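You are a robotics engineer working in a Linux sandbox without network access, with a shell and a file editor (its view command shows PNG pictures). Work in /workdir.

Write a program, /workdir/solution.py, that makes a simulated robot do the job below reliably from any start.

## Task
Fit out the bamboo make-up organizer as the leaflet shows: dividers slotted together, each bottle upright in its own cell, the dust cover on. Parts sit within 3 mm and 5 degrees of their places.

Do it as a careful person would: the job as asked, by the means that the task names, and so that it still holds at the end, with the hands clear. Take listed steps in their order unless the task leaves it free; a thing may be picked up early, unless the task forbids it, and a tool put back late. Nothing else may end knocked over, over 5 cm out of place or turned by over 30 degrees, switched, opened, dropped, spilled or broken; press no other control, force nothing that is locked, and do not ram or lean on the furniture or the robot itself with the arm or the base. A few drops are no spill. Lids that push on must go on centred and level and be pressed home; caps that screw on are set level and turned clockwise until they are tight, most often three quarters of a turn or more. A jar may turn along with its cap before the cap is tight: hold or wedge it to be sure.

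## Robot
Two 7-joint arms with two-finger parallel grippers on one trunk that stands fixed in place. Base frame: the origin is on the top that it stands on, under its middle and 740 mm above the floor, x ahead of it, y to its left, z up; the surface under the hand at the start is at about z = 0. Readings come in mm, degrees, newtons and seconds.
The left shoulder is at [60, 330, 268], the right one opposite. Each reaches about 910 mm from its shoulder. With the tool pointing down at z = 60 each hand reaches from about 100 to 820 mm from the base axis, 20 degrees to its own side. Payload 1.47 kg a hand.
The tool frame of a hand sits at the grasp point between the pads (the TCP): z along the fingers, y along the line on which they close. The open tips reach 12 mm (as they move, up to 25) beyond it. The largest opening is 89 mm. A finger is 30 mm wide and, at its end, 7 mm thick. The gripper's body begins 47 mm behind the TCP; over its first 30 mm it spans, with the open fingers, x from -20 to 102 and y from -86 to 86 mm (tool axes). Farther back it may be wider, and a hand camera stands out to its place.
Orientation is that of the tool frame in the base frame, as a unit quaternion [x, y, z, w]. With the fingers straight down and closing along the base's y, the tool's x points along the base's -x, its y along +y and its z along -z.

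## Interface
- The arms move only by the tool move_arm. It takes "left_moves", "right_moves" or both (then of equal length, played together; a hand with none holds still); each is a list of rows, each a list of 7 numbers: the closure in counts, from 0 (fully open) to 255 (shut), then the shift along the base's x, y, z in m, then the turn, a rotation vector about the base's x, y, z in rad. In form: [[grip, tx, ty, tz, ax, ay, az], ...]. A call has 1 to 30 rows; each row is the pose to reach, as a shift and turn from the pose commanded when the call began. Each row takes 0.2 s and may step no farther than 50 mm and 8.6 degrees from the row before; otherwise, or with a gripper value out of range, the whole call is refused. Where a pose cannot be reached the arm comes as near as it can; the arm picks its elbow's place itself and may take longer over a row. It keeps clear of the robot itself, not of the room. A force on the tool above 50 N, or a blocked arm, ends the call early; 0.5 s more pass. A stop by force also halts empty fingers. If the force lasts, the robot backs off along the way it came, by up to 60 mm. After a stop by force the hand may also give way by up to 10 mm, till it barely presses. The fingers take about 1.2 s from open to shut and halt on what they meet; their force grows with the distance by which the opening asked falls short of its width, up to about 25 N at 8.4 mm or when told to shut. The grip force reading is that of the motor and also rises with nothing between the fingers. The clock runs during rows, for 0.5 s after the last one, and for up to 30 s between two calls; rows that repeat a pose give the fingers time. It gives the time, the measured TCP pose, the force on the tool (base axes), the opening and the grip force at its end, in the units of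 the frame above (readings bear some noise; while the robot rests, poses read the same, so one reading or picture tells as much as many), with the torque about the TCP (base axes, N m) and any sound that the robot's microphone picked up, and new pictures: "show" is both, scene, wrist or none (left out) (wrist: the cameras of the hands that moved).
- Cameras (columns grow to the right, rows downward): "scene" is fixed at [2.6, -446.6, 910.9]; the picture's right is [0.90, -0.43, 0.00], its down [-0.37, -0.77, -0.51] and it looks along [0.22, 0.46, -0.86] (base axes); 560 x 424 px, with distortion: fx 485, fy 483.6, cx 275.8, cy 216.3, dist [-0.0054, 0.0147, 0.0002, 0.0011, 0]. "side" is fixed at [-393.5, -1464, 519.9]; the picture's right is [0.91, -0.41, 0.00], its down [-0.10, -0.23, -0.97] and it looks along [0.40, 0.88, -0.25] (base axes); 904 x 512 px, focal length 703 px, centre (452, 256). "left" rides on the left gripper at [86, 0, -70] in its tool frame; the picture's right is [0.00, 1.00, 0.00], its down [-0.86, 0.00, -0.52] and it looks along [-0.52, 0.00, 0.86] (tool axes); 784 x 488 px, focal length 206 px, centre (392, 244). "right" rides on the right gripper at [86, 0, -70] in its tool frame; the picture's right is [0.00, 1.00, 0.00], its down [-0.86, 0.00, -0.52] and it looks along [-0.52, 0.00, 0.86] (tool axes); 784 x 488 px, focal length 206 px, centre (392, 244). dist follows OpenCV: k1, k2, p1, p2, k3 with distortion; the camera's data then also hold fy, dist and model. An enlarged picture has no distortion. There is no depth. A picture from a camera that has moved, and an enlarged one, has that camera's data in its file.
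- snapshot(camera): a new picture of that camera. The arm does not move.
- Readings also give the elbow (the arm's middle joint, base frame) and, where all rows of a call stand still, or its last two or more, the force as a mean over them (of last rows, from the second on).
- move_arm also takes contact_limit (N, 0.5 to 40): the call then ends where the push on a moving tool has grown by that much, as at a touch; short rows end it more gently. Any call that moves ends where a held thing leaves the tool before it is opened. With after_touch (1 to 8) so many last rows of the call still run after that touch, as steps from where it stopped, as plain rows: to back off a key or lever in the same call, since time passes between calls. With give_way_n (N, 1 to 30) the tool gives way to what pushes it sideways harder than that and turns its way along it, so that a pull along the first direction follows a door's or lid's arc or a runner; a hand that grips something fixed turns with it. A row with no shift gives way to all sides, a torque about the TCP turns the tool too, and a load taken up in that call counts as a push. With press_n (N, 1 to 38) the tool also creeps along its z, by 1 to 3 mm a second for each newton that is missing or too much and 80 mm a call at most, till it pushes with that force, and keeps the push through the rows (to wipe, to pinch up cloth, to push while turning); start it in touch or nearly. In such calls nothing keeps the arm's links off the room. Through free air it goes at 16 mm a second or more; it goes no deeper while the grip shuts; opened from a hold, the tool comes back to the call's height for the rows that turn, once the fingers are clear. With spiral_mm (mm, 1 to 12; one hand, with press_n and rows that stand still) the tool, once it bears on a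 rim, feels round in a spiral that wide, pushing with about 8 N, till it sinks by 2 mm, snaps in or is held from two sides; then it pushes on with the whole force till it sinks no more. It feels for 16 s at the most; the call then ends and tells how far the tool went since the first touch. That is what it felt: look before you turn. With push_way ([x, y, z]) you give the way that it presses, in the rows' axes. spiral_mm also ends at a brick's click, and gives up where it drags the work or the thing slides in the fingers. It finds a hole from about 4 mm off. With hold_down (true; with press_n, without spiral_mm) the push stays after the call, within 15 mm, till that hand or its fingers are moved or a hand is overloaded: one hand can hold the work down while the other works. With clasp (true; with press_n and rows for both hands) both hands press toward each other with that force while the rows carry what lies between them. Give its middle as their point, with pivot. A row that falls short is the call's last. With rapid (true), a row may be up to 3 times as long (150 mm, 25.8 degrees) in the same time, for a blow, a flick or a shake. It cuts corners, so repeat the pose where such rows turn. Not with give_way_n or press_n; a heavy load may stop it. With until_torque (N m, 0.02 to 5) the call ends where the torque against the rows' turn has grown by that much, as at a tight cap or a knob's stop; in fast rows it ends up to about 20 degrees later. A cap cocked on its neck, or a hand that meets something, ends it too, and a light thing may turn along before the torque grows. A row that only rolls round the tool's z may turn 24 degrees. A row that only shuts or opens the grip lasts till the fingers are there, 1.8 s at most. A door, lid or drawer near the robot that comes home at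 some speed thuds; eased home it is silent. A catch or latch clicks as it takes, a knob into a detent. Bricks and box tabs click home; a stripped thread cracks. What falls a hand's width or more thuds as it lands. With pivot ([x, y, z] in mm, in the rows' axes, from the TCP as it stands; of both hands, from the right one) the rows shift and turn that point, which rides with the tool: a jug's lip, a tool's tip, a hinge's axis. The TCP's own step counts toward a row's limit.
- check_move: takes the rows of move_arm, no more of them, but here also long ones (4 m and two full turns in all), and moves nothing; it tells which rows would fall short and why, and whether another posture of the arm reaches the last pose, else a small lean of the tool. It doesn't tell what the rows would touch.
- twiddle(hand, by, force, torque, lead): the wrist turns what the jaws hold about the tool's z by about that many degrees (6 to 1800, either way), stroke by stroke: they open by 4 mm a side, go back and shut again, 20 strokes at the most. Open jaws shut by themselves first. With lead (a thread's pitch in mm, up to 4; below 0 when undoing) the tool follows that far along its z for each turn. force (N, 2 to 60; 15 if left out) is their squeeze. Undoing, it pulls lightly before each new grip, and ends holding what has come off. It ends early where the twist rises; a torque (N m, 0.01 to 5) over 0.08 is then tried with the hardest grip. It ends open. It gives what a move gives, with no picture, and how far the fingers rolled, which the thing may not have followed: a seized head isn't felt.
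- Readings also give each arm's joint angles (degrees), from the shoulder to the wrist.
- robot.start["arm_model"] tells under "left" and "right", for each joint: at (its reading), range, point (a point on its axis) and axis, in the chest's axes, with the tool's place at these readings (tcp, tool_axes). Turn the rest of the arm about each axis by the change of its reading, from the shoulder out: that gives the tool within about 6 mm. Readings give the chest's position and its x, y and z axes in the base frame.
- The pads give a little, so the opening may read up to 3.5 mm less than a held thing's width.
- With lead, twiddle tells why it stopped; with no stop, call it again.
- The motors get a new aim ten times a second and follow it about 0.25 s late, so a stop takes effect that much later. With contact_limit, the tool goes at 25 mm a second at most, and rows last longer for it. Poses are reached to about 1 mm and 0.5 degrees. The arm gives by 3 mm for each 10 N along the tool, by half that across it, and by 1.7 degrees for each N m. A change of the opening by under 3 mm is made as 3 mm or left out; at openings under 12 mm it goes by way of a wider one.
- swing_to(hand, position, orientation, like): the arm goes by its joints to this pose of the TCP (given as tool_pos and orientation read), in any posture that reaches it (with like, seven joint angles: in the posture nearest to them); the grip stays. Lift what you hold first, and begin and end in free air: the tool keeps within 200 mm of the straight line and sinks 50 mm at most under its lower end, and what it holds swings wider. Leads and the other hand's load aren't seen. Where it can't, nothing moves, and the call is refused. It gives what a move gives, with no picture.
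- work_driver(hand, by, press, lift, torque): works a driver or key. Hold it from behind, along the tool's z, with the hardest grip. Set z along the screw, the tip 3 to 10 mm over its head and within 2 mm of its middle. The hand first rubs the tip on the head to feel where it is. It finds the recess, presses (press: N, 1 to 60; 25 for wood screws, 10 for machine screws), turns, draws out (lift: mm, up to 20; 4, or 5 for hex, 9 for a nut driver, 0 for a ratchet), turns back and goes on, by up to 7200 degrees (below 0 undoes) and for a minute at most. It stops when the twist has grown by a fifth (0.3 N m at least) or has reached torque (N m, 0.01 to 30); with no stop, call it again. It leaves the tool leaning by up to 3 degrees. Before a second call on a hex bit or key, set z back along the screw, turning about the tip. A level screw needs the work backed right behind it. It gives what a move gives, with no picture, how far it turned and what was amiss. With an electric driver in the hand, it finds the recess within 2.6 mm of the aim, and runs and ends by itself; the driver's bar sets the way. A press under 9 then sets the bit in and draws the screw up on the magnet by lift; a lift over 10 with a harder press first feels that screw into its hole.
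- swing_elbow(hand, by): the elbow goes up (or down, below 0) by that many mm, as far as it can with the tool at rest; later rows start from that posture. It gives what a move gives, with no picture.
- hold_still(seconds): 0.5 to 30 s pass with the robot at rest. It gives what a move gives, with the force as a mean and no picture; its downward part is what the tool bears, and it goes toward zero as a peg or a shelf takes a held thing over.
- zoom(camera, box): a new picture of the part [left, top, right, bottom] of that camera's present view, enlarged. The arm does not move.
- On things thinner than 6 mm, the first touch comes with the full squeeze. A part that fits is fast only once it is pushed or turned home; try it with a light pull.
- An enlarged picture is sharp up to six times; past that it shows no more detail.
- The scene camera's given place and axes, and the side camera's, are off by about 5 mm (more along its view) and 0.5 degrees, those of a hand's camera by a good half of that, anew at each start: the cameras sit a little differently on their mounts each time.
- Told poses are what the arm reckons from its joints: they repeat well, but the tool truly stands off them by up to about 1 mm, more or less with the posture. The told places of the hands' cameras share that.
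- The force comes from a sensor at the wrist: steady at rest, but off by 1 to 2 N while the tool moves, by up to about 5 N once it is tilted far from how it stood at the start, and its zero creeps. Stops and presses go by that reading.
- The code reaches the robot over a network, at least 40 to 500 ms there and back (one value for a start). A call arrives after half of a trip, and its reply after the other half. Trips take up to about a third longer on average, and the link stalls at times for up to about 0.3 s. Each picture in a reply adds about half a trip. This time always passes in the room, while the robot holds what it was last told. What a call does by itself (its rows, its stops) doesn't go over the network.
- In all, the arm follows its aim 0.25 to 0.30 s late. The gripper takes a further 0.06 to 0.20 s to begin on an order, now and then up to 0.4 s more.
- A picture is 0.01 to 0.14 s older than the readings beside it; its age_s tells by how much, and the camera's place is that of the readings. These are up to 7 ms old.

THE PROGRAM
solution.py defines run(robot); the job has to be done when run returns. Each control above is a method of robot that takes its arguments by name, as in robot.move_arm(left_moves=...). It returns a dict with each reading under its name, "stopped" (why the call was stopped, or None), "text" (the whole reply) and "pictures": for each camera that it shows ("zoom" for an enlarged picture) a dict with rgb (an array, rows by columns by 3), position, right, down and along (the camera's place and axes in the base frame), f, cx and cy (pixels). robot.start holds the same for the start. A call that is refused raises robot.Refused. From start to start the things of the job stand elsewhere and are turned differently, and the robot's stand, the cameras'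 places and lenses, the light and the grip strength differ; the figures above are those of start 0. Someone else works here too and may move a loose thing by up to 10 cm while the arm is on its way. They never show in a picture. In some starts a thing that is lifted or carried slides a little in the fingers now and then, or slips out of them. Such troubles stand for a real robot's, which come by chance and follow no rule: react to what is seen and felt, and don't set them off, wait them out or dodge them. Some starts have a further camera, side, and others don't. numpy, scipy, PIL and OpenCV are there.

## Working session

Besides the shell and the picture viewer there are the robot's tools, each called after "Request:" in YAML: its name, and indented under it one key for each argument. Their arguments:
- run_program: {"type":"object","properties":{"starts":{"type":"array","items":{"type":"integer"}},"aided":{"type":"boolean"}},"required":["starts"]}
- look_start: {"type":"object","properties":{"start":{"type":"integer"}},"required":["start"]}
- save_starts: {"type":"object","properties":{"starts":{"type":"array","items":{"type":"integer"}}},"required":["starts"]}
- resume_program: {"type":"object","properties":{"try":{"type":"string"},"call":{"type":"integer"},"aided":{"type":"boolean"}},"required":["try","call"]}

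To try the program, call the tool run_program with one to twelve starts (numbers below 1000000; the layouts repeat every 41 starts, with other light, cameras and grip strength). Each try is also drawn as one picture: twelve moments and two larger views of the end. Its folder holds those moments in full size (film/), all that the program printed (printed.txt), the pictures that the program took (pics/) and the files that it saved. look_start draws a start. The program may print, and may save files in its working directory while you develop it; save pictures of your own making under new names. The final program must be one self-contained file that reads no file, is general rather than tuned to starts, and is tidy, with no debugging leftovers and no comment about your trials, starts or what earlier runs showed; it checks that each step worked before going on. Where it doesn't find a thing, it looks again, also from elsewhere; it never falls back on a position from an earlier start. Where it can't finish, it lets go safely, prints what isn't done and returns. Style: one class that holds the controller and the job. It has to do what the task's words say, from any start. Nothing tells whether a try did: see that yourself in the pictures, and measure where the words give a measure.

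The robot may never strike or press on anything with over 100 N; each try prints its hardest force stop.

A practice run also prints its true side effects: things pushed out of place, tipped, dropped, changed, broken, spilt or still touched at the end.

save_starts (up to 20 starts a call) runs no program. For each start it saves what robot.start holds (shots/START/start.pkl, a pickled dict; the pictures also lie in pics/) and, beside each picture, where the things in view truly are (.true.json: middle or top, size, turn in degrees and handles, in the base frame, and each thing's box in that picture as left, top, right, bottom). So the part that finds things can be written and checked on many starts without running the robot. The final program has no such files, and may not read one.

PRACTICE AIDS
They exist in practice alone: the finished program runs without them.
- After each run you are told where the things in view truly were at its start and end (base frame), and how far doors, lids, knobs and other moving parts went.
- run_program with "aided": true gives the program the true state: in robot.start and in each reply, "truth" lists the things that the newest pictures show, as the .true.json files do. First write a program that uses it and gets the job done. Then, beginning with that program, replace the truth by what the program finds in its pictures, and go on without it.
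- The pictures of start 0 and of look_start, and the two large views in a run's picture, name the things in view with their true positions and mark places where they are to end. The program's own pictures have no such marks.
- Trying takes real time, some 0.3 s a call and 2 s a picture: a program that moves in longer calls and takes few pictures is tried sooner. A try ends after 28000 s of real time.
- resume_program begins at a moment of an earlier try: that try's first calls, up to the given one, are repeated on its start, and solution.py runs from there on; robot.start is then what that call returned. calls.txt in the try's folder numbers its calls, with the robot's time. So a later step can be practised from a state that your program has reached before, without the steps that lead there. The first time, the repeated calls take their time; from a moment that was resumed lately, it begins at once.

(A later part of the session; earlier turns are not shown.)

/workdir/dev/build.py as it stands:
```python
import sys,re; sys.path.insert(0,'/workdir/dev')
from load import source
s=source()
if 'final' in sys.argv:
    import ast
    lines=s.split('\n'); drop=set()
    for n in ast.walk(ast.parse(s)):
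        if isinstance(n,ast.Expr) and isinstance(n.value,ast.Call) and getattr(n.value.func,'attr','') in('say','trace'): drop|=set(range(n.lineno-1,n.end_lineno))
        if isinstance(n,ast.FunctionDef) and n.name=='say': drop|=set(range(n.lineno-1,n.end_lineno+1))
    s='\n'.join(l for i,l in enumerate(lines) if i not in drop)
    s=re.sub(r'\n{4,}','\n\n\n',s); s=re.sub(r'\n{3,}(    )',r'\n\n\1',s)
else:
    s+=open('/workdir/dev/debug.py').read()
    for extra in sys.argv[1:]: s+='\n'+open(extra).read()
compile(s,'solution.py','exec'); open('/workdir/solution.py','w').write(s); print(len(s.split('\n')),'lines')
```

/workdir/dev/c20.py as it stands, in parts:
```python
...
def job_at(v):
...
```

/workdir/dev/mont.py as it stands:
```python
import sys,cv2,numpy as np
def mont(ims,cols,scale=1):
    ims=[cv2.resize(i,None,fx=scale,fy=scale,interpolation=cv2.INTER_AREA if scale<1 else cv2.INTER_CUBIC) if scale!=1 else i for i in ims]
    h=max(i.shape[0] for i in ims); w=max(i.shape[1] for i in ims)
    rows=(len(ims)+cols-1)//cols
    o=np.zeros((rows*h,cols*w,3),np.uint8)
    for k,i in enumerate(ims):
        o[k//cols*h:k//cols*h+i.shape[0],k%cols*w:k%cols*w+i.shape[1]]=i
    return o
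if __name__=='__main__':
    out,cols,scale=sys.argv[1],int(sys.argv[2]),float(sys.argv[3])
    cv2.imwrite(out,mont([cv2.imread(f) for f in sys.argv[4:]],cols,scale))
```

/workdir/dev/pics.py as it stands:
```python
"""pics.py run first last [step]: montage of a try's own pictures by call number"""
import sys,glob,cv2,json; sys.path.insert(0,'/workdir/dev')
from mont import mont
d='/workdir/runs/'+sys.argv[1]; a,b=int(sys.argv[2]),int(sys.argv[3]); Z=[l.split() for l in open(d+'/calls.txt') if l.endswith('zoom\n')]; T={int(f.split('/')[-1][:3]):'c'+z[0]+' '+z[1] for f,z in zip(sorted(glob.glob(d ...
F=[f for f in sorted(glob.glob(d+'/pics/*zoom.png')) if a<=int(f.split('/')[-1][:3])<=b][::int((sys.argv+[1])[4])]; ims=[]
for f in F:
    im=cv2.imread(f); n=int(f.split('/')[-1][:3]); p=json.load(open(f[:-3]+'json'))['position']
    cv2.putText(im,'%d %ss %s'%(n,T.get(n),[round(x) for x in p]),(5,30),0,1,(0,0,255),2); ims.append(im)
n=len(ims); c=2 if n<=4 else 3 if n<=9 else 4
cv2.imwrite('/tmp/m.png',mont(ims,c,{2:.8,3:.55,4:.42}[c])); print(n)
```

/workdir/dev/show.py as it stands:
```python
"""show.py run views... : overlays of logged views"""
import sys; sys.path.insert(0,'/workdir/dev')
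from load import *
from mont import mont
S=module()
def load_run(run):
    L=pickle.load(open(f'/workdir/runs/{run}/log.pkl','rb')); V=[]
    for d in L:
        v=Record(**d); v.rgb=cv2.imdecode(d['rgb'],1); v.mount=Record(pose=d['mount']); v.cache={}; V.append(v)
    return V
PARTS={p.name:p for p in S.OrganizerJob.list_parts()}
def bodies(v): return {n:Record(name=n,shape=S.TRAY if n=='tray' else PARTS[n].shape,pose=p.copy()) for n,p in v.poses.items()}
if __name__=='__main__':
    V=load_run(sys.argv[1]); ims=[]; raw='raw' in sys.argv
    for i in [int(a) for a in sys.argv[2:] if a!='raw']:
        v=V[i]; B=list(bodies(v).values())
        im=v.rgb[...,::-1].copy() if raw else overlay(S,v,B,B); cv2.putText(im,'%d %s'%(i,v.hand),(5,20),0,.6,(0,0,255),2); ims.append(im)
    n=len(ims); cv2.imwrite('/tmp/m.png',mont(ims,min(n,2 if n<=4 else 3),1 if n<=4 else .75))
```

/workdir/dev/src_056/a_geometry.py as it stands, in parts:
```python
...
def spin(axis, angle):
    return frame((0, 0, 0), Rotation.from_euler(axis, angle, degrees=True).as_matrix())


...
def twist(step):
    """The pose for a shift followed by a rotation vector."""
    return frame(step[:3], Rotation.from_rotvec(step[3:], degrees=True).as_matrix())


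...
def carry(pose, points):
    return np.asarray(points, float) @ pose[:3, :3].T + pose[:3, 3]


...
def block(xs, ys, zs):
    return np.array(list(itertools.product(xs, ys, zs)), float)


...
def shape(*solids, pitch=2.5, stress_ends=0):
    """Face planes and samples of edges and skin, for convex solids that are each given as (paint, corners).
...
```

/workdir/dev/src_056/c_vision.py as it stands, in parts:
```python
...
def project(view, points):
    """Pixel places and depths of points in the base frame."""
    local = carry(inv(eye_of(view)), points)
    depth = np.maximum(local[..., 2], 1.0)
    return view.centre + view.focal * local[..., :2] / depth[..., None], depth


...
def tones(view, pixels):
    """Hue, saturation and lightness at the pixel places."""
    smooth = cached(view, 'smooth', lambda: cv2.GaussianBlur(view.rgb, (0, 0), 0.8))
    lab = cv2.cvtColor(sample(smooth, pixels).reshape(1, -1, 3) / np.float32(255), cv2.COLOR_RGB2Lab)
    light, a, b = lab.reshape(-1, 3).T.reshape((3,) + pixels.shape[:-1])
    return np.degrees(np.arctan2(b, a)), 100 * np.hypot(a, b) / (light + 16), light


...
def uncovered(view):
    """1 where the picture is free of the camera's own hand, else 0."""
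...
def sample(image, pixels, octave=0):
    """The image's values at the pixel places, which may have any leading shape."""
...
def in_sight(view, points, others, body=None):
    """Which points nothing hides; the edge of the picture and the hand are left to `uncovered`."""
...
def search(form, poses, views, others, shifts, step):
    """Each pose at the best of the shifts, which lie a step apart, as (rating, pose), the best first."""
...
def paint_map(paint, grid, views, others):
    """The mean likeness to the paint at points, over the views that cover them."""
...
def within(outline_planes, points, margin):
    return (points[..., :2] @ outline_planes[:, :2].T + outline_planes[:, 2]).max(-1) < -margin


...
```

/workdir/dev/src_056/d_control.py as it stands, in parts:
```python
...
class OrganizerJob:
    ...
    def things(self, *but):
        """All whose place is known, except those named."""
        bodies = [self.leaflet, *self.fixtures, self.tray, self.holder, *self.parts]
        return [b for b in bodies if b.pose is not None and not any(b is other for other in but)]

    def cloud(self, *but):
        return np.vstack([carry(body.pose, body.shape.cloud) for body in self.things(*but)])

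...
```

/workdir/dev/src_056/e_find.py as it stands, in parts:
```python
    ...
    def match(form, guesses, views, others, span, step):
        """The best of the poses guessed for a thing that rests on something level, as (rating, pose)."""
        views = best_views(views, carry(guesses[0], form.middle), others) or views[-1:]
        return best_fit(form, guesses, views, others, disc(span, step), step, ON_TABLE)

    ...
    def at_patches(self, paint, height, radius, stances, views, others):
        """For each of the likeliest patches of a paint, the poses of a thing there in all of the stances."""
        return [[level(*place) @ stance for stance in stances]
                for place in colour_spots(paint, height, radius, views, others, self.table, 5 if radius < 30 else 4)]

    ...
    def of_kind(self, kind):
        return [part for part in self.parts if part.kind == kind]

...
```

Request:
run_program:
  starts: [323,324,325,326,327,328]

```text
start 323: the program ran to its end; ended at 931 s after 757 calls; force stops 0; side effects: none; picture: runs/056_start323/film.png
truly, at the start (base frame, mm): bamboo organizer middle [385.0, -50.0, 19.0], turned -107.0 degrees; long brown divider middle [75.0, 108.0, 23.0], turned -72.0 degrees; short cream divider middle [151.0, 133.0, 23.0], turned -72.0 degrees; long brown divider middle [113.0, 121.0, 23.0], turned -72.0 degrees; short cream divider middle [189.0, 145.0, 23.0], turned -72.0 degrees; brown foundation bottle middle [310.0, -230.0, 37.0], turned 145.0 degrees; beige foundation bottle middle [504.0, -379.0, 37.0], turned -17.0 degrees; cream foundation bottle middle [357.0, -296.0, 37.0], turned -122.0 degrees; purple nail lacquer bottle middle [254.0, -321.0, 35.0], turned -129.0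 degrees; red nail lacquer bottle middle [233.0, -16.0, 35.0], turned -170.0 degrees; pink nail lacquer bottle middle [-4.0, -91.0, 35.0], turned 73.0 degrees; green serum bottle middle [166.0, -417.0, 39.0], turned 130.0 degrees; orange serum bottle middle [227.0, -202.0, 39.0], turned -114.0 degrees; blue serum bottle middle [265.0, -386.0, 39.0], turned -71.0 degrees; clear dust cover middle [416.0, 252.0, 55.0], turned -1.0 degrees; organizer leaflet middle [625.0, -75.0, 133.0], turned -93.0 degrees
truly, at the end (base frame, mm): bamboo organizer middle [385.0, -50.0, 19.0], turned -107.0 degrees; long brown divider middle [381.0, -64.0, 23.0], turned -17.0 degrees; short cream divider middle [410.0, -58.0, 23.0], turned -107.0 degrees; long brown divider middle [394.0, -21.0, 23.0], turned -17.0 degrees; short cream divider middle [360.0, -42.0, 23.0], turned -107.0 degrees; brown foundation bottle middle [451.0, -19.0, 45.0], turned 73.0 degrees; beige foundation bottle middle [399.0, -2.0, 45.0], turned 73.0 degrees; cream foundation bottle middle [350.0, 13.0, 45.0], turned -107.0 degrees; purple nail lacquer bottle middle [439.0, -58.0, 43.0], turned -107.0 degrees; red nail lacquer bottle middle [387.0, -42.0, 43.0], turned -107.0 degrees; pink nail lacquer bottle middle [337.0, -27.0, 43.0], turned 73.0 degrees; green serum bottle middle [423.0, -106.0, 47.0], turned -157.0 degrees; orange serum bottle middle [373.0, -89.0, 47.0], turned -131.0 degrees; blue serum bottle middle [322.0, -74.0, 47.0], turned 5.0 degrees; clear dust cover middle [385.0, -50.0, 63.0], turned -107.0 degrees

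start 324: the program ran to its end; ended at 1315 s after 848 calls; force stops 0; side effects: none; picture: runs/056_start324/film.png
truly, at the start (base frame, mm): bamboo organizer middle [328.0, 150.0, 19.0], turned -4.0 degrees; long brown divider middle [174.0, 375.0, 23.0], turned -95.0 degrees; short cream divider middle [254.0, 369.0, 23.0], turned -95.0 degrees; long brown divider middle [214.0, 372.0, 23.0], turned -95.0 degrees; short cream divider middle [293.0, 365.0, 23.0], turned -95.0 degrees; brown foundation bottle middle [274.0, -273.0, 37.0], turned -100.0 degrees; beige foundation bottle middle [484.0, -164.0, 37.0], turned 65.0 degrees; cream foundation bottle middle [406.0, -16.0, 37.0], turned 141.0 degrees; purple nail lacquer bottle middle [137.0, 161.0, 35.0], turned 177.0 degrees; red nail lacquer bottle middle [326.0, -72.0, 35.0], turned -142.0 degrees; pink nail lacquer bottle middle [181.0, 10.0, 35.0], turned 9.0 degrees; green serum bottle middle [221.0, -64.0, 39.0], turned 28.0 degrees; orange serum bottle middle [104.0, -94.0, 39.0], turned 79.0 degrees; blue serum bottle middle [423.0, -86.0, 39.0], turned 116.0 degrees; clear dust cover middle [481.0, 417.0, 55.0], turned -10.0 degrees; divider holder middle [234.0, 370.0, 9.0], turned -95.0 degrees
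truly, at the end (base frame, mm): bamboo organizer middle [329.0, 150.0, 19.0], turned -4.0 degrees; long brown divider middle [343.0, 149.0, 23.0], turned 86.0 degrees; short cream divider middle [331.0, 177.0, 23.0], turned -4.0 degrees; long brown divider middle [298.0, 152.0, 23.0], turned 86.0 degrees; short cream divider middle [328.0, 123.0, 23.0], turned -4.0 degrees; brown foundation bottle middle [284.0, 205.0, 45.0], turned -4.0 degrees; beige foundation bottle middle [280.0, 154.0, 45.0], turned 177.0 degrees; cream foundation bottle middle [277.0, 100.0, 45.0], turned 177.0 degrees; purple nail lacquer bottle middle [325.0, 203.0, 43.0], turned 176.0 degrees; red nail lacquer bottle middle [321.0, 151.0, 43.0], turned 176.0 degrees; pink nail lacquer bottle middle [318.0, 98.0, 43.0], turned -3.0 degrees; green serum bottle middle [373.0, 200.0, 47.0], turned 60.0 degrees; orange serum bottle middle [369.0, 148.0, 47.0], turned 117.0 degrees; blue serum bottle middle [367.0, 94.0, 47.0], turned 164.0 degrees; clear dust cover middle [329.0, 150.0, 63.0], turned -3.0 degrees

start 325: the program ran to its end; ended at 363 s after 143 calls; force stops 0; side effects: none; picture: runs/056_start325/film.png
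truly, at the start (base frame, mm): bamboo organizer middle [283.0, -15.0, 19.0], turned -86.0 degrees; long brown divider middle [125.0, 156.0, 23.0], turned -57.0 degrees; short cream divider middle [192.0, 200.0, 23.0], turned -57.0 degrees; long brown divider middle [158.0, 178.0, 23.0], turned -57.0 degrees; short cream divider middle [226.0, 221.0, 23.0], turned -57.0 degrees; brown foundation bottle middle [122.0, -48.0, 37.0], turned -153.0 degrees; beige foundation bottle middle [413.0, -85.0, 37.0], turned -11.0 degrees; cream foundation bottle middle [376.0, -364.0, 37.0], turned -84.0 degrees; purple nail lacquer bottle middle [209.0, -372.0, 35.0], turned 40.0 degrees; red nail lacquer bottle middle [325.0, -287.0, 35.0], turned -58.0 degrees; pink nail lacquer bottle middle [459.0, -3.0, 35.0], turned 175.0 degrees; green serum bottle middle [386.0, -172.0, 39.0], turned -74.0 degrees; orange serum bottle middle [265.0, -176.0, 39.0], turned 50.0 degrees; blue serum bottle middle [472.0, -316.0, 39.0], turned 156.0 degrees; clear dust cover middle [473.0, 264.0, 55.0], turned -148.0 degrees; organizer leaflet middle [648.0, -144.0, 133.0], turned -91.0 degrees
truly, at the end (base frame, mm): bamboo organizer middle [283.0, -15.0, 19.0], turned -86.0 degrees; long brown divider middle [125.0, 156.0, 23.0], turned -57.0 degrees; short cream divider middle [192.0, 200.0, 23.0], turned -57.0 degrees; long brown divider middle [158.0, 178.0, 23.0], turned -57.0 degrees; short cream divider middle [226.0, 221.0, 23.0], turned -57.0 degrees; brown foundation bottle middle [122.0, -48.0, 37.0], turned -153.0 degrees; beige foundation bottle middle [413.0, -85.0, 37.0], turned -11.0 degrees; cream foundation bottle middle [376.0, -364.0, 37.0], turned -84.0 degrees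; purple nail lacquer bottle middle [209.0, -372.0, 35.0], turned 40.0 degrees; red nail lacquer bottle middle [325.0, -287.0, 35.0], turned -58.0 degrees; pink nail lacquer bottle middle [459.0, -3.0, 35.0], turned 175.0 degrees; green serum bottle middle [386.0, -172.0, 39.0], turned -74.0 degrees; orange serum bottle middle [265.0, -176.0, 39.0], turned 50.0 degrees; blue serum bottle middle [472.0, -316.0, 39.0], turned 156.0 degrees; clear dust cover middle [473.0, 264.0, 55.0], turned -148.0 degrees
Stopped: the brown foundation could not be seen closely. Not done: long divider 1, long divider 2, short divider 1, short divider 2, cream foundation, beige foundation, brown foundation, pink lacquer, red lacquer, purple lacquer, blue serum, orange serum, green serum, dust cover

start 326: the program ran to its end; ended at 1200 s after 784 calls; force stops 0; side effects: none; picture: runs/056_start326/film.png
truly, at the start (base frame, mm): bamboo organizer middle [361.0, 164.0, 19.0], turned -165.0 degrees; long brown divider middle [202.0, 420.0, 23.0], turned -82.0 degrees; short cream divider middle [281.0, 431.0, 23.0], turned -82.0 degrees; long brown divider middle [241.0, 426.0, 23.0], turned -82.0 degrees; short cream divider middle [320.0, 437.0, 23.0], turned -82.0 degrees; brown foundation bottle middle [156.0, 21.0, 37.0], turned -107.0 degrees; beige foundation bottle middle [318.0, -168.0, 37.0], turned -150.0 degrees; cream foundation bottle middle [219.0, -72.0, 37.0], turned -129.0 degrees; purple nail lacquer bottle middle [455.0, -166.0, 35.0], turned -4.0 degrees; red nail lacquer bottle middle [355.0, -6.0, 35.0], turned -113.0 degrees; pink nail lacquer bottle middle [487.0, -40.0, 35.0], turned 3.0 degrees; green serum bottle middle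 [142.0, -137.0, 39.0], turned -33.0 degrees; orange serum bottle middle [414.0, -266.0, 39.0], turned -165.0 degrees; blue serum bottle middle [293.0, -77.0, 39.0], turned -8.0 degrees; clear dust cover middle [499.0, 415.0, 55.0], turned 10.0 degrees; divider holder middle [261.0, 428.0, 9.0], turned -82.0 degrees
truly, at the end (base frame, mm): bamboo organizer middle [361.0, 163.0, 19.0], turned -165.0 degrees; long brown divider middle [347.0, 159.0, 23.0], turned 105.0 degrees; short cream divider middle [368.0, 138.0, 23.0], turned -166.0 degrees; long brown divider middle [391.0, 171.0, 23.0], turned 105.0 degrees; short cream divider middle [354.0, 188.0, 23.0], turned -165.0 degrees; brown foundation bottle middle [423.0, 123.0, 45.0], turned -166.0 degrees; beige foundation bottle middle [409.0, 176.0, 45.0], turned -165.0 degrees; cream foundation bottle middle [395.0, 226.0, 45.0], turned -164.0 degrees; purple nail lacquer bottle middle [384.0, 114.0, 43.0], turned 15.0 degrees; red nail lacquer bottle middle [369.0, 165.0, 43.0], turned 15.0 degrees; pink nail lacquer bottle middle [357.0, 217.0, 43.0], turned 15.0 degrees; green serum bottle middle [335.0, 102.0, 47.0], turned -22.0 degrees; orange serum bottle middle [322.0, 152.0, 47.0], turned -97.0 degrees; blue serum bottle middle [309.0, 204.0, 47.0], turned 5.0 degrees; clear dust cover middle [361.0, 163.0, 63.0], turned 14.0 degrees; divider holder middle [261.0, 428.0, 9.0], turned -82.0 degrees

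start 327: the program ran to its end; ended at 1198 s after 754 calls; force stops 0; side effects: none; picture: runs/056_start327/film.png
truly, at the start (base frame, mm): bamboo organizer middle [284.0, 140.0, 19.0], turned 176.0 degrees; long brown divider middle [275.0, 392.0, 23.0], turned -115.0 degrees; short cream divider middle [348.0, 359.0, 23.0], turned -115.0 degrees; long brown divider middle [312.0, 376.0, 23.0], turned -115.0 degrees; short cream divider middle [385.0, 342.0, 23.0], turned -115.0 degrees; brown foundation bottle middle [291.0, -67.0, 37.0], turned 88.0 degrees; beige foundation bottle middle [458.0, 140.0, 37.0], turned -33.0 degrees; cream foundation bottle middle [123.0, -41.0, 37.0], turned 101.0 degrees; purple nail lacquer bottle middle [467.0, 36.0, 35.0], turned 159.0 degrees; red nail lacquer bottle middle [376.0, -64.0, 35.0], turned 73.0 degrees; pink nail lacquer bottle middle [410.0, -198.0, 35.0], turned -35.0 degrees; green serum bottle middle [475.0, 224.0, 39.0], turned -173.0 degrees; orange serum bottle middle [282.0, -137.0, 39.0], turned 90.0 degrees; blue serum bottle middle [224.0, -55.0, 39.0], turned -61.0 degrees; clear dust cover middle [549.0, 394.0, 55.0], turned -25.0 degrees; divider holder middle [330.0, 367.0, 9.0], turned -115.0 degrees
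truly, at the end (base frame, mm): bamboo organizer middle [287.0, 140.0, 19.0], turned 176.0 degrees; long brown divider middle [272.0, 141.0, 23.0], turned 86.0 degrees; short cream divider middle [285.0, 114.0, 23.0], turned 176.0 degrees; long brown divider middle [317.0, 138.0, 23.0], turned 86.0 degrees; short cream divider middle [289.0, 167.0, 23.0], turned 176.0 degrees; brown foundation bottle middle [332.0, 84.0, 45.0], turned 176.0 degrees; beige foundation bottle middle [335.0, 137.0, 45.0], turned -5.0 degrees; cream foundation bottle middle [339.0, 189.0, 45.0], turned 176.0 degrees; purple nail lacquer bottle middle [291.0, 87.0, 43.0], turned 175.0 degrees; red nail lacquer bottle middle [295.0, 140.0, 43.0], turned 177.0 degrees; pink nail lacquer bottle middle [299.0, 192.0, 43.0], turned -3.0 degrees; green serum bottle middle [242.0, 91.0, 47.0], turned 128.0 degrees; orange serum bottle middle [246.0, 144.0, 47.0], turned 129.0 degrees; blue serum bottle middle [250.0, 196.0, 47.0], turned -19.0 degrees; clear dust cover middle [287.0, 140.0, 63.0], turned -5.0 degrees

start 328: the program ran to its end; ended at 1192 s after 866 calls; force stops 0; side effects: none; picture: runs/056_start328/film.png
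truly, at the start (base frame, mm): bamboo organizer middle [439.0, 53.0, 19.0], turned 101.0 degrees; long brown divider middle [134.0, 176.0, 23.0], turned -81.0 degrees; short cream divider middle [213.0, 189.0, 23.0], turned -81.0 degrees; long brown divider middle [174.0, 182.0, 23.0], turned -81.0 degrees; short cream divider middle [253.0, 195.0, 23.0], turned -81.0 degrees; brown foundation bottle middle [173.0, -283.0, 37.0], turned 122.0 degrees; beige foundation bottle middle [439.0, -215.0, 37.0], turned 117.0 degrees; cream foundation bottle middle [377.0, -198.0, 37.0], turned -18.0 degrees; purple nail lacquer bottle middle [193.0, -25.0, 35.0], turned -23.0 degrees; red nail lacquer bottle middle [358.0, -398.0, 35.0], turned -121.0 degrees; pink nail lacquer bottle middle [531.0, -105.0, 35.0], turned 45.0 degrees; green serum bottle middle [275.0, 43.0, 39.0], turned -53.0 degrees; orange serum bottle middle [342.0, -87.0, 39.0], turned 173.0 degrees; blue serum bottle middle [285.0, -257.0, 39.0], turned -107.0 degrees; clear dust cover middle [527.0, 297.0, 55.0], turned 59.0 degrees; divider holder middle [193.0, 186.0, 9.0], turned -81.0 degrees
truly, at the end (base frame, mm): bamboo organizer middle [440.0, 52.0, 19.0], turned 101.0 degrees; long brown divider middle [438.0, 66.0, 23.0], turned 10.0 degrees; short cream divider middle [414.0, 47.0, 23.0], turned 101.0 degrees; long brown divider middle [446.0, 22.0, 23.0], turned 11.0 degrees; short cream divider middle [466.0, 57.0, 23.0], turned 100.0 degrees; brown foundation bottle middle [398.0, -6.0, 45.0], turned 101.0 degrees; beige foundation bottle middle [450.0, 4.0, 45.0], turned 101.0 degrees; cream foundation bottle middle [502.0, 13.0, 45.0], turned -80.0 degrees; purple nail lacquer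 bottle middle [390.0, 35.0, 43.0], turned -80.0 degrees; red nail lacquer bottle middle [442.0, 45.0, 43.0], turned -79.0 degrees; pink nail lacquer bottle middle [494.0, 54.0, 43.0], turned 101.0 degrees; green serum bottle middle [380.0, 83.0, 47.0], turned -37.0 degrees; orange serum bottle middle [432.0, 92.0, 47.0], turned -174.0 degrees; blue serum bottle middle [484.0, 102.0, 47.0], turned -90.0 degrees; clear dust cover middle [441.0, 51.0, 63.0], turned 100.0 degrees
```

```bash
cd /workdir; for r in runs/056_*; do echo $r $(grep -c hold_still $r/calls.txt); done; ls runs/056_start325/pics/*zoom.png | tail -18 | xargs -n1 basename | tr '\n' ' '; python3 dev/pics.py 056_start325 100 999; python3 dev/build.py
```

```text
runs/056_start323 0
runs/056_start324 1
runs/056_start325 0
runs/056_start326 0
runs/056_start327 0
runs/056_start328 0
085_zoom.png 088_zoom.png 092_zoom.png 097_zoom.png 101_zoom.png 104_zoom.png 107_zoom.png 111_zoom.png 114_zoom.png 126_zoom.png 130_zoom.png 134_zoom.png 146_zoom.png 157_zoom.png 160_zoom.png 163_zoom.png 167_zoom.png 170_zoom.png 14
2027 lines
```

View /tmp/m.png

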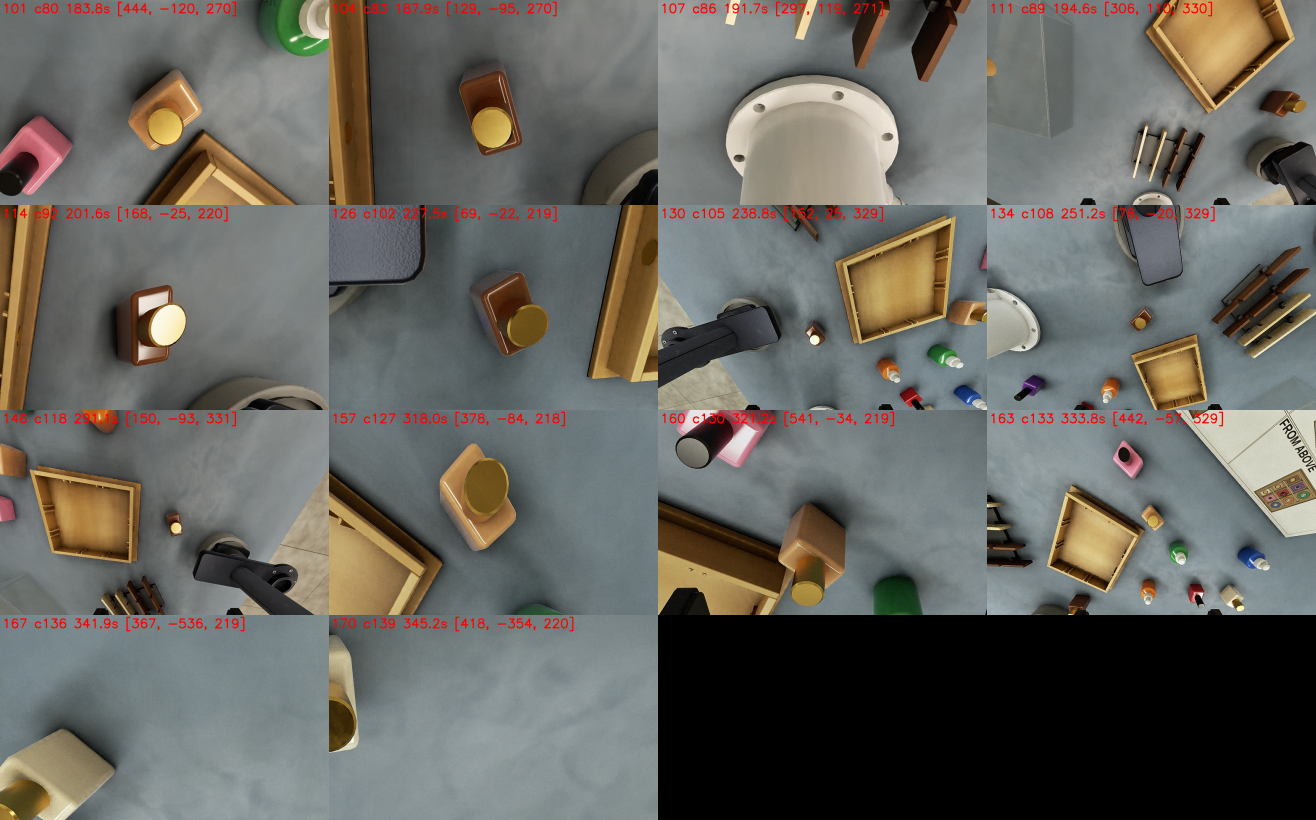

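Request:
run_program:
  starts: [325]
  aided: true

```text
start 325: the program ran to its end; ended at 1057 s after 537 calls; force stops 0; side effects: none; picture: runs/057_start325/film.png
truly, at the start (base frame, mm): bamboo organizer middle [283.0, -15.0, 19.0], turned -86.0 degrees; long brown divider middle [125.0, 156.0, 23.0], turned -57.0 degrees; short cream divider middle [192.0, 200.0, 23.0], turned -57.0 degrees; long brown divider middle [158.0, 178.0, 23.0], turned -57.0 degrees; short cream divider middle [226.0, 221.0, 23.0], turned -57.0 degrees; brown foundation bottle middle [122.0, -48.0, 37.0], turned -153.0 degrees; beige foundation bottle middle [413.0, -85.0, 37.0], turned -11.0 degrees; cream foundation bottle middle [376.0, -364.0, 37.0], turned -84.0 degrees; purple nail lacquer bottle middle [209.0, -372.0, 35.0], turned 40.0 degrees; red nail lacquer bottle middle [325.0, -287.0, 35.0], turned -58.0 degrees; pink nail lacquer bottle middle [459.0, -3.0, 35.0], turned 175.0 degrees; green serum bottle middle [386.0, -172.0, 39.0], turned -74.0 degrees; orange serum bottle middle [265.0, -176.0, 39.0], turned 50.0 degrees; blue serum bottle middle [472.0, -316.0, 39.0], turned 156.0 degrees; clear dust cover middle [473.0, 264.0, 55.0], turned -148.0 degrees; organizer leaflet middle [648.0, -144.0, 133.0], turned -91.0 degrees
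truly, at the end (base frame, mm): bamboo organizer middle [283.0, -15.0, 19.0], turned -87.0 degrees; long brown divider middle [283.0, -30.0, 23.0], turned -177.0 degrees; short cream divider middle [309.0, -14.0, 23.0], turned -87.0 degrees; long brown divider middle [281.0, 15.0, 23.0], turned 3.0 degrees; short cream divider middle [256.0, -17.0, 23.0], turned -87.0 degrees; brown foundation bottle middle [122.0, -48.0, 37.0], turned -153.0 degrees; beige foundation bottle middle [413.0, -85.0, 37.0], turned -11.0 degrees; cream foundation bottle middle [376.0, -364.0, 37.0], turned -84.0 degrees; purple nail lacquer bottle middle [209.0, -372.0, 35.0], turned 40.0 degrees; red nail lacquer bottle middle [325.0, -287.0, 35.0], turned -58.0 degrees; pink nail lacquer bottle middle [459.0, -3.0, 35.0], turned 175.0 degrees; green serum bottle middle [386.0, -172.0, 39.0], turned -74.0 degrees; orange serum bottle middle [265.0, -176.0, 39.0], turned 50.0 degrees; blue serum bottle middle [472.0, -316.0, 39.0], turned 156.0 degrees; clear dust cover middle [473.0, 264.0, 55.0], turned -148.0 degrees
Stopped: the cream foundation would not go into its place. Not done: cream foundation, beige foundation, brown foundation, pink lacquer, red lacquer, purple lacquer, blue serum, orange serum, green serum, dust cover
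[ 287|c159|v35] SHORT left None [  0.58  -0.72 -78.2   -0.22  -0.4    0.11] 16.70 [ 0.2 -0
[ 290|c161|v35] NOT PICKED long divider 2
[ 526|c320|v58] NOT PICKED short divider 2
[ 617|c388|v70] NO PLAN cream foundation
[ 631|c393|v71] NO PLAN cream foundation
[ 644|c398|v72] NO PLAN cream foundation
END done 4 events 16 worst 422.2 mm 82 deg; bad: 10 cpu 312 MB 470
```

```bash
cd /workdir && grep -v "check:" runs/057_start325/log.txt | sed "s/{'name.*'centre'/ /; s/'size.*//" | cut -c1-200 | head -48; grep -n -B3 -A3 "SHORT left\|NOT PICKED" runs/057_start325/log.txt | cut -c1-160
```

```text
[ 103|c56|v15] calibrate right 4 3 1.00 [ 2.67 -1.01 -1.14  0.04 -0.01  0.33]
[ 139|c73|v19] calibrate left 4 3 0.98 [-2.56 -0.65 -0.02  0.01  0.25  0.05]
[ 139|c73|v19] find long divider 1 0.66 [175.13 189.05  -0.     0.     0.   -57.31]
[ 139|c73|v19] find pink lacquer 0.86 [458.75  -2.28   0.    -0.    -0.    -5.44]
[ 139|c73|v19] find red lacquer 0.74 [ 324.87 -286.62    0.     -0.     -0.    124.49]
[ 139|c73|v19] find purple lacquer 0.73 [ 208.38 -371.02    0.      0.      0.     39.86]
[ 139|c73|v19] find blue serum 0.76 [ 471.92 -315.79   -0.     -0.      0.      0.77]
[ 139|c73|v19] find orange serum 0.73 [ 264.88 -175.55   -0.     -0.     -0.     -2.15]
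[ 139|c73|v19] find green serum 0.74 [ 385.97 -171.86    0.     -0.     -0.     -2.77]
[ 139|c73|v19] find cream foundation 0.74 [412.4  -84.31   0.    -0.    -0.   -10.58]
[ 139|c73|v19] find beige foundation 0.65 [120.93 -47.5   -0.    -0.     0.    27.91]
[ 139|c73|v19] find brown foundation 0.44 [105.68 318.4    0.     0.    -0.    -8.14]
[ 139|c73|v19] find dust cover 0.80 [472.86 263.95  -0.     0.     0.    31.8 ]
[ 176|c77|v20] find brown foundation 0.67 [101.05 309.69  -0.     0.     0.    17.12]
[ 182|c80|v21] recheck cream foundation 0.63 [-0.23  0.07 -0.74]
[ 182|c80|v21] tone 63.284225 58.922077 49.89624
[ 186|c83|v22] recheck beige foundation 0.60 [ 0.41 -0.5  -1.76]
[ 186|c83|v22] tone 53.39293 78.51516 19.363403
[ 190|c86|v23] recheck brown foundation 0.45 [-36.83 -12.07   0.07]
[ 190|c86|v23] tone 85.64002 13.896371 63.73291
[ 190|c86|v23] stock {'tray': (283, -14, -86), 'long divider 1': (158, 178, -57), 'long divider 2': (125, 157, -57), 'short divider 1': (226, 221, -57), 'short divider 2': (192, 200, -57), 'cream foun
[ 192|c89|v23] plan long divider 1 left spot 0.00 tilt -0.00 rolls -0.24 58.60 room 13.00 12.50
[ 197|c92|v24] recheck long divider 1 0.66 [-0.22  0.14  0.02]
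[ 210|c99|v25] recheck long divider 1 0.64 [ 0.32  0.1  -0.02]
[ 213|c100|v25] grip 4.80 [ 99. -75. -72. 180. -72.  75.  42.]
[ 213|c101|v26] load 0.63 [-0.09 -0.35 -0.09 -0.04  0.23 -0.03]
[ 213|c101|v26]   true load [ 0.51 -0.    0.09] yaw 0.20 tilt 0 gap 4.80
[ 219|c105|v27] tray 0.97 [ 0.21 -0.09 -0.02]
[ 219|c106|v28] load 0.67 [-0.05  0.34 -0.04  0.03  0.14 -0.04]
[ 219|c106|v28]   true load [-0.23  0.03 -0.27] yaw 0.26 tilt 1 gap 4.80
[ 225|c109|v29] tray 0.98 [ 0.08  0.23 -0.01]
[ 225|c110|v30] load 0.57 [-0.05 -0.01 -0.04  0.05  0.12 -0.05]
[ 225|c110|v30]   true load [ 0.44  0.22 -0.24] yaw 0.22 tilt 0 gap 4.80
[ 266|c141|v30] ease left -0.1 -0.1:-0.8,-1.5,5.5
[ 273|c146|v31] tray 0.99 [ 0.02 -0.29 -0.26]
[ 277|c150|v33] tray 0.97 [-0.08  0.39  0.11]
[ 277|c151|v34] seated 0.73 [-0.    0.14  0.48  0.88 -0.1  -0.03]
[ 279|c154|v34] plan long divider 2 left spot 0.00 tilt -0.00 rolls 12.16 61.59 room 13.00 13.00
[ 284|c157|v35] recheck long divider 2 0.66 [-0.07 -0.22  0.04]
[ 287|c159|v35] SHORT left None [  0.58  -0.72 -78.2   -0.22  -0.4    0.11] 16.70 [ 0.2 -0.1  0.2]
[ 287|c159|v35] not gripped None
[ 290|c161|v35] NOT PICKED long divider 2
[ 292|c164|v36] recheck long divider 2 0.69 [-0.37  0.2  -0.1 ]
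[ 307|c172|v36] plan long divider 2 right spot -0.00 tilt -0.00 rolls 40.18 -49.71 room 13.00 13.00
[ 325|c177|v37] recheck long divider 2 0.69 [ 0.04 -0.54 -0.07]
[ 337|c184|v38] recheck long divider 2 0.59 [0.41 0.16 0.29]
[ 339|c185|v38] grip 4.80 [ 35.  30.  49. 122. -34.  42. -17.]
[ 339|c186|v39] load 0.54 [ 0.06  0.21 -0.06 -0.18 -0.15 -0.3 ]
37-[ 277|c151|v34] seated 0.73 [-0.    0.14  0.48  0.88 -0.1  -0.03]
38-[ 279|c154|v34] plan long divider 2 left spot 0.00 tilt -0.00 rolls 12.16 61.59 room 13.00 13.00
39-[ 284|c157|v35] recheck long divider 2 0.66 [-0.07 -0.22  0.04]
40:[ 287|c159|v35] SHORT left None [  0.58  -0.72 -78.2   -0.22  -0.4    0.11] 16.70 [ 0.2 -0.1  0.2]
41-[ 287|c159|v35] not gripped None
42:[ 290|c161|v35] NOT PICKED long divider 2
43-[ 292|c164|v36] recheck long divider 2 0.69 [-0.37  0.2  -0.1 ]
44-[ 307|c172|v36] plan long divider 2 right spot -0.00 tilt -0.00 rolls 40.18 -49.71 room 13.00 13.00
45-[ 325|c177|v37] recheck long divider 2 0.69 [ 0.04 -0.54 -0.07]
--
76-[ 504|c307|v58] seated 0.67 [-0.81  0.01  0.83 -0.16  0.03 -0.04]
77-[ 522|c316|v58] plan short divider 2 right spot -8.00 tilt 0.00 rolls 45.86 40.86 room 10.08 4.65
78-[ 522|c317|v58]   check: right (row 29: the arm would meet the other arm; short by 70.0 mm and 0.0 degrees; another posture of the
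79:[ 526|c320|v58] NOT PICKED short divider 2
80-[ 533|c324|v59] recheck short divider 2 0.75 [0.13 0.19 0.21]
81-[ 535|c326|v59]   check: left (row 7: the arm would meet the robot's body; short by 59.0 mm and 5.0 degrees; another posture of th
82-[ 535|c328|v59] plan short divider 2 left spot 41.00 tilt -0.00 rolls -10.27 -29.80 room 3.10 8.94
```

```bash
cd /workdir/dev && cat > c44.py <<'EOF'
from c20 import *
V=load_run('057_start325'); J=job_at(V[21]); views=V[:20]
m={h:[v for v in V[20:] if v.hand==h][0].mount for h in('left','right')}
for v in views: v.mount=m[v.hand]
p=[p for p in J.parts if p.name=='brown foundation'][0]; p.pose=None
for q in J.parts[-1:]: pass
others=J.things(p); st=[S.spin('z',y) for y in range(0,180,20)]
for like in J.of_kind('foundation'):
    G=J.at_patches(like.paint,25,18,st,views,others)
    print(like.paint,[(g[0][:2,3].round().tolist(),round(J.match(like.shape,g,views,others,12,3)[0],2)) for g in G])
pt=np.array([[376,-364,30.]]); ims=[]
for i,v in enumerate(views):
    px,d=S.project(v,pt)
    if S.sample(S.uncovered(v),px)[0]>.5 and d[0]>50:
        x,y=px[0].astype(int); print(i,round(d[0]),[np.round(t,0) for t in S.tones(v,px)],S.in_sight(v,pt,others))
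        im=cv2.copyMakeBorder(v.rgb,60,60,60,60,0)[y:y+120,x:x+120,::-1]; ims.append(cv2.resize(im,(300,300)))
print('within',S.within(J.table,pt,35))
cv2.imwrite('/tmp/m.png',mont(ims,4,1))
EOF
python3 c44.py
```

```text
cream [([112.0, 306.0], 0.44), ([120.0, 334.0], 0.39), ([552.0, 46.0], 0.24), ([552.0, -266.0], 0.36), ([108.0, 362.0], 0.37)]
beige [([396.0, -78.0], 0.58), ([224.0, 30.0], 0.36), ([340.0, -58.0], 0.35), ([300.0, -62.0], 0.3), ([336.0, 34.0], 0.37)]
brown [([136.0, -38.0], 0.5), ([208.0, 26.0], 0.29), ([216.0, -66.0], 0.33), ([212.0, -34.0], 0.27), ([216.0, -2.0], 0.28)]
1 311 [array([79.], dtype=float32), array([66.], dtype=float32), array([47.], dtype=float32)] [ True]
7 329 [array([93.], dtype=float32), array([54.], dtype=float32), array([82.], dtype=float32)] [ True]
8 401 [array([95.], dtype=float32), array([18.], dtype=float32), array([86.], dtype=float32)] [ True]
9 321 [array([84.], dtype=float32), array([56.], dtype=float32), array([65.], dtype=float32)] [ True]
within [ True]
```

View /tmp/m.png

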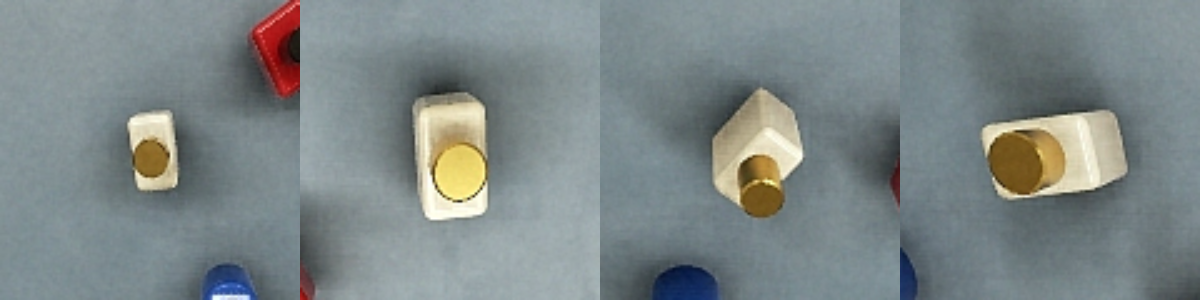

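```bash
cd /workdir/dev && cat > c45.py <<'EOF'
from c20 import *
from multiprocessing import Pool
from scipy.spatial import KDTree
import pickle
def spots(paint,h,r,views,others,ok,count=12):
    xs,ys=np.arange(-200,800,4.),np.arange(-750,750,4.); grid=S.block(xs,ys,[h])
    m=S.paint_map(paint,grid,views,others); out=[]
    for mask in ok(grid):
        mean=(m*mask).reshape(len(xs),len(ys)); near,far=(cv2.GaussianBlur(mean,(0,0),k*r/4) for k in(.6,1.5)); patch=(near-far).ravel(); sp=[]
        while len(sp)<count and patch.max()>.02:
            sp.append((grid[patch.argmax(),:2],patch.max())); patch[norm(grid[:,:2]-sp[-1][0],axis=1)<1.6*r]=0
        out.append(sp)
    return out
def one(run):
    try:
        log=open(f'/workdir/runs/{run}/log.txt').read(); n=int(re.search(r'\|v(\d+)\] find',log)[1])+1
        L=pickle.load(open(f'/workdir/runs/{run}/log.pkl','rb'))[:n+3]
    except Exception: return []
    V=[]
    for d in L:
        v=Record(**d); v.rgb=cv2.imdecode(d['rgb'],1); v.mount=Record(pose=d['mount']); v.cache={}; V.append(v)
    if not V[-1].truth or V[-1].table is None or V[-1].holder is None: return []
    J=job_at(V[-1]); views=V[:n]
    mm={m[1]:S.twist(np.array(m[2].split(),float)) for m in re.finditer(r'calibrate (\w+) .*?\[(.*?)\]',log)}
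    for v in views: v.mount=Record(pose=mm[v.hand])
    T={t['name']:t for v in V for t in v.truth or ()}
    for p in J.parts[4:7]+J.parts[-1:]: p.pose=None
    others=J.things()
    feet=np.vstack([S.carry(b.pose,b.shape.cloud) for b in(J.leaflet,*J.fixtures)]); K=KDTree(feet[feet[:,2]<12,:2])
    al=J.cloud(); K2=KDTree(al[al[:,2]<12,:2])
    def ok(g):
        w=S.within(J.table,g,35); return w,w&(K.query(g[:,:2],distance_upper_bound=13)[0]>12),w&(K2.query(g[:,:2],distance_upper_bound=13)[0]>12)
    gold=spots('gold',66,10,views,others,ok); anyp=spots('any',25,18,views,others,ok); out=[]
    for c in('cream','beige','brown'):
        t=T.get(c+' foundation bottle')
        if not t: continue
        rank=lambda sp:next(((i,int(norm(s[0]-t['centre'][:2]))) for i,s in enumerate(sp) if norm(s[0]-t['centre'][:2])<15),(99,0))
        out.append((run,c,[rank(sp)[0] for sp in spots(c,25,18,views,others,ok)+gold+anyp]))
    return out
if __name__=='__main__':
    seen={}
    for d in sorted(glob.glob('/workdir/runs/0[2-5]*_start*')):
        if glob.glob(d+'/log.pkl') and int(d.split('/')[-1][:3]) not in(50,53,54,55): seen[d.split('start')[1]]=d.split('/')[-1]
    runs=sorted(seen.values())[-44:]
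    R=sum(Pool(2).map(one,runs,1),[]); pickle.dump(R,open('/tmp/R.pkl','wb'))
    print(len(R),'own/fix/all gold/fix/all any/fix/all')
    for c in('cream','beige','brown'):
        A=np.array([r[2] for r in R if r[1]==c]); print(c,len(A),'>=3',(A>=3).sum(0),'>=5',(A>=5).sum(0))
    for r in R:
        if r[2][0]>=3 or r[2][2]>=2: print(r)
EOF
time timeout 560 python3 c45.py
```

```text
multiprocessing.pool.RemoteTraceback: 
"""
Traceback (most recent call last):
  File "/workdir/dev/c45.py", line 25, in one
    for v in views: v.mount=Record(pose=mm[v.hand])
                                        ~~^^^^^^^^
KeyError: 'left'
"""

The above exception was the direct cause of the following exception:

Traceback (most recent call last):
  File "/workdir/dev/c45.py", line 45, in <module>
    R=sum(Pool(2).map(one,runs,1),[]); pickle.dump(R,open('/tmp/R.pkl','wb'))
          ~~~~~~~~~~~^^^^^^^^^^^^
KeyError: 'left'

real	1m35.468s
user	3m5.755s
sys	0m1.276s
```

```bash
cd /workdir/dev && sed -i "s/^    for v in views: v.mount=Record(pose=mm\[v.hand\])/    if len(mm)<2: return []\n    for v in views: v.mount=Record(pose=mm[v.hand])/" c45.py && time timeout 560 python3 c45.py
```

```text
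126 own/fix/all gold/fix/all any/fix/all
cream 42 >=3 [3 0 0 0 0 0 2 0 1] >=5 [2 0 0 0 0 0 1 0 0]
beige 42 >=3 [0 0 0 9 2 2 0 0 0] >=5 [0 0 0 0 0 0 0 0 0]
brown 42 >=3 [0 0 0 1 1 1 3 0 0] >=5 [0 0 0 0 0 0 2 0 0]
('031_start106', 'cream', [3, 0, 0, 0, 0, 0, 1, 1, 1])
('037_start110', 'cream', [9, 0, 0, 1, 1, 1, 1, 1, 1])
('057_start325', 'cream', [8, 0, 0, 0, 0, 0, 0, 0, 0])
real	1m36.883s
user	3m10.625s
sys	0m0.873s
```

```bash
cd /workdir/dev && sed -n '100,192p' src/a_geometry.py; grep -n "colour_spots\|best_apart" src/*.py
```

```text
                     for a in range(0, 91, 30) for b in range(0, 91, 30)])
    corner = np.array([x, y, z]) / 2 - radius + radius * ball
    return np.vstack([corner * signs for signs in block((-1, 1), (-1, 1), (-1, 1))]) + (0, 0, z / 2)


def hull_edges(corners, hull, pitch):
    """Samples along a solid's edges: place, direction, the normals of the two faces, and length."""
    samples = []
    for i, (triangle, normal) in enumerate(zip(hull.simplices, hull.equations[:, :3])):
        for k, j in enumerate(hull.neighbors[i]):
            other = hull.equations[j, :3]
            if j > i and normal @ other < 0.9999:
                a, b = corners[np.delete(triangle, k)]
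                length = norm(b - a)
                count = max(1, round(length / pitch))
                samples += [[*(a + (b - a) * (n + 0.5) / count), *(b - a) / length, *normal, *other, length / count]
                            for n in range(count)]
    return np.array(samples)


def shape(*solids, pitch=2.5, stress_ends=0):
    """Face planes and samples of edges and skin, for convex solids that are each given as (paint, corners).

    Clear solids hide nothing and show no edges; a seam's edges show as bright lines. Where solids of one paint
    join there is no edge. A long thin shape may have its short edges count for more.
    """
    hulls = [(paint, corners, ConvexHull(corners)) for paint, corners in solids]
    planes, edges, skin, paints, cloud = [], [], [], [], []
    rng = np.random.default_rng(0)
    for paint, corners, hull in hulls:
        own, triangles = hull_edges(corners, hull, pitch), corners[hull.simplices]
        area = norm(np.cross(triangles[:, 1] - triangles[:, 0], triangles[:, 2] - triangles[:, 0]), axis=1) / 2
        picks = rng.choice(len(area), int(area.sum() / pitch ** 2) + 1, p=area / area.sum())
        spots = np.einsum('nk,nkd->nd', rng.dirichlet((1, 1, 1), len(picks)), triangles[picks])
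        cloud += [own[:, :3], spots]
        for faces in (h.equations for p, _, h in hulls if p == paint and h is not hull):
            own = own[(own[:, :3] @ faces[:, :3].T + faces[:, 3]).max(1) > 0.01]
        own[:, 12] *= 1 + stress_ends * (abs(own[:, 3]) < 0.9)
        if paint != 'clear':
            edges.append(np.c_[own, np.full(len(own), paint == 'seam')])
        if paint not in ('clear', 'seam'):
            planes.append(np.unique(hull.equations.round(5), axis=0))
            skin.append(np.c_[spots, hull.equations[picks, :3]][::4])
            paints += [paint] * len(skin[-1])
    corners, cloud = np.vstack([c for _, c in solids]), np.vstack(cloud)
    low, high = corners.min(0), corners.max(0)
    return Record(planes=planes, edges=np.vstack(edges), skin=np.vstack(skin), paints=np.array(paints),
                  cloud=cloud[np.unique(cloud // (2 * pitch), axis=0, return_index=True)[1]],
                  box=np.array([low, high]), corners=block(*zip(low, high)), middle=(low + high) / 2,
                  radius=norm(high - low) / 2)


def grounded(form, stance):
    """The pose of a shape that is turned as in the stance and rests on the table with its middle over the origin."""
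    corners = form.corners @ stance[:3, :3].T
    return frame((*-corners.mean(0)[:2], -corners[:, 2].min()), stance[:3, :3])


def lies_over(body, place, margin=0):
    """Whether a place lies over the footprint of a body that has been found."""
    if body.pose is None:
        return False
    return (abs(carry(inv(body.pose), (*place[:2], 0))) < body.shape.box[1] + margin)[:2].all()


def gap_to(boxes, points):
    """The least distance between boxes, each given as its lower and upper corner, and points."""
    outside = np.maximum(np.maximum(boxes[:, None, 0] - points, points - boxes[:, None, 1]), 0)
    return np.sqrt((outside ** 2).sum(2).min(initial=1e4))


def gaps_to_rays(places, starts, eye):
    """How far places lie from the stretches between starts and the eye."""
    rays = eye - starts
    along = np.clip(((places - starts) * rays).sum(-1) / (rays * rays).sum(-1), 0, 1)
    return norm(starts + along[:, None] * rays - places, axis=1)


def blocked(points, eye, body, grow):
    """Which of the points the body hides from the eye, with its solids grown by so much."""
    back = inv(body.pose)
    points, eye = carry(back, points), carry(back, eye)
    near = np.flatnonzero(gaps_to_rays(body.shape.middle, points, eye) < body.shape.radius + 2 * abs(grow))
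    hidden = np.zeros(len(points), bool)
    for planes in body.shape.planes if len(near) else ():
        a = points[near] @ planes[:, :3].T + planes[:, 3] - grow
        b = planes[:, :3] @ eye + planes[:, 3] - grow
        t = a / np.where(a == b, 1e-9, a - b)
        enter = np.where(a > 0, np.where(b > 0, 2, t), 0).max(1)
        leave = np.where((a <= 0) & (b > 0), t, 1).min(1)
        hidden[near[enter < leave]] = True
    return hidden

src/c_vision.py:274:def colour_spots(paint, height, radius, views, others, table, count):
src/c_vision.py:313:def best_apart(form, found, others):
src/e_find.py:31:        return best_apart(form, [self.match(form, group, views, others, span, step) for group in guesses], others)
src/e_find.py:36:                for place in colour_spots(paint, height, radius, views, others, self.table, 5 if radius < 30 else 4)]
src/e_find.py:114:        return best_apart(form, [self.match_askew(part, pose, views, others) for _, pose in rough[:10]], others)
src/e_find.py:123:        score, pose = best_apart(form, [self.match_askew(part, start, views, others) for start in starts], others)
src/e_find.py:261:        return best_apart(form, found, others)
```

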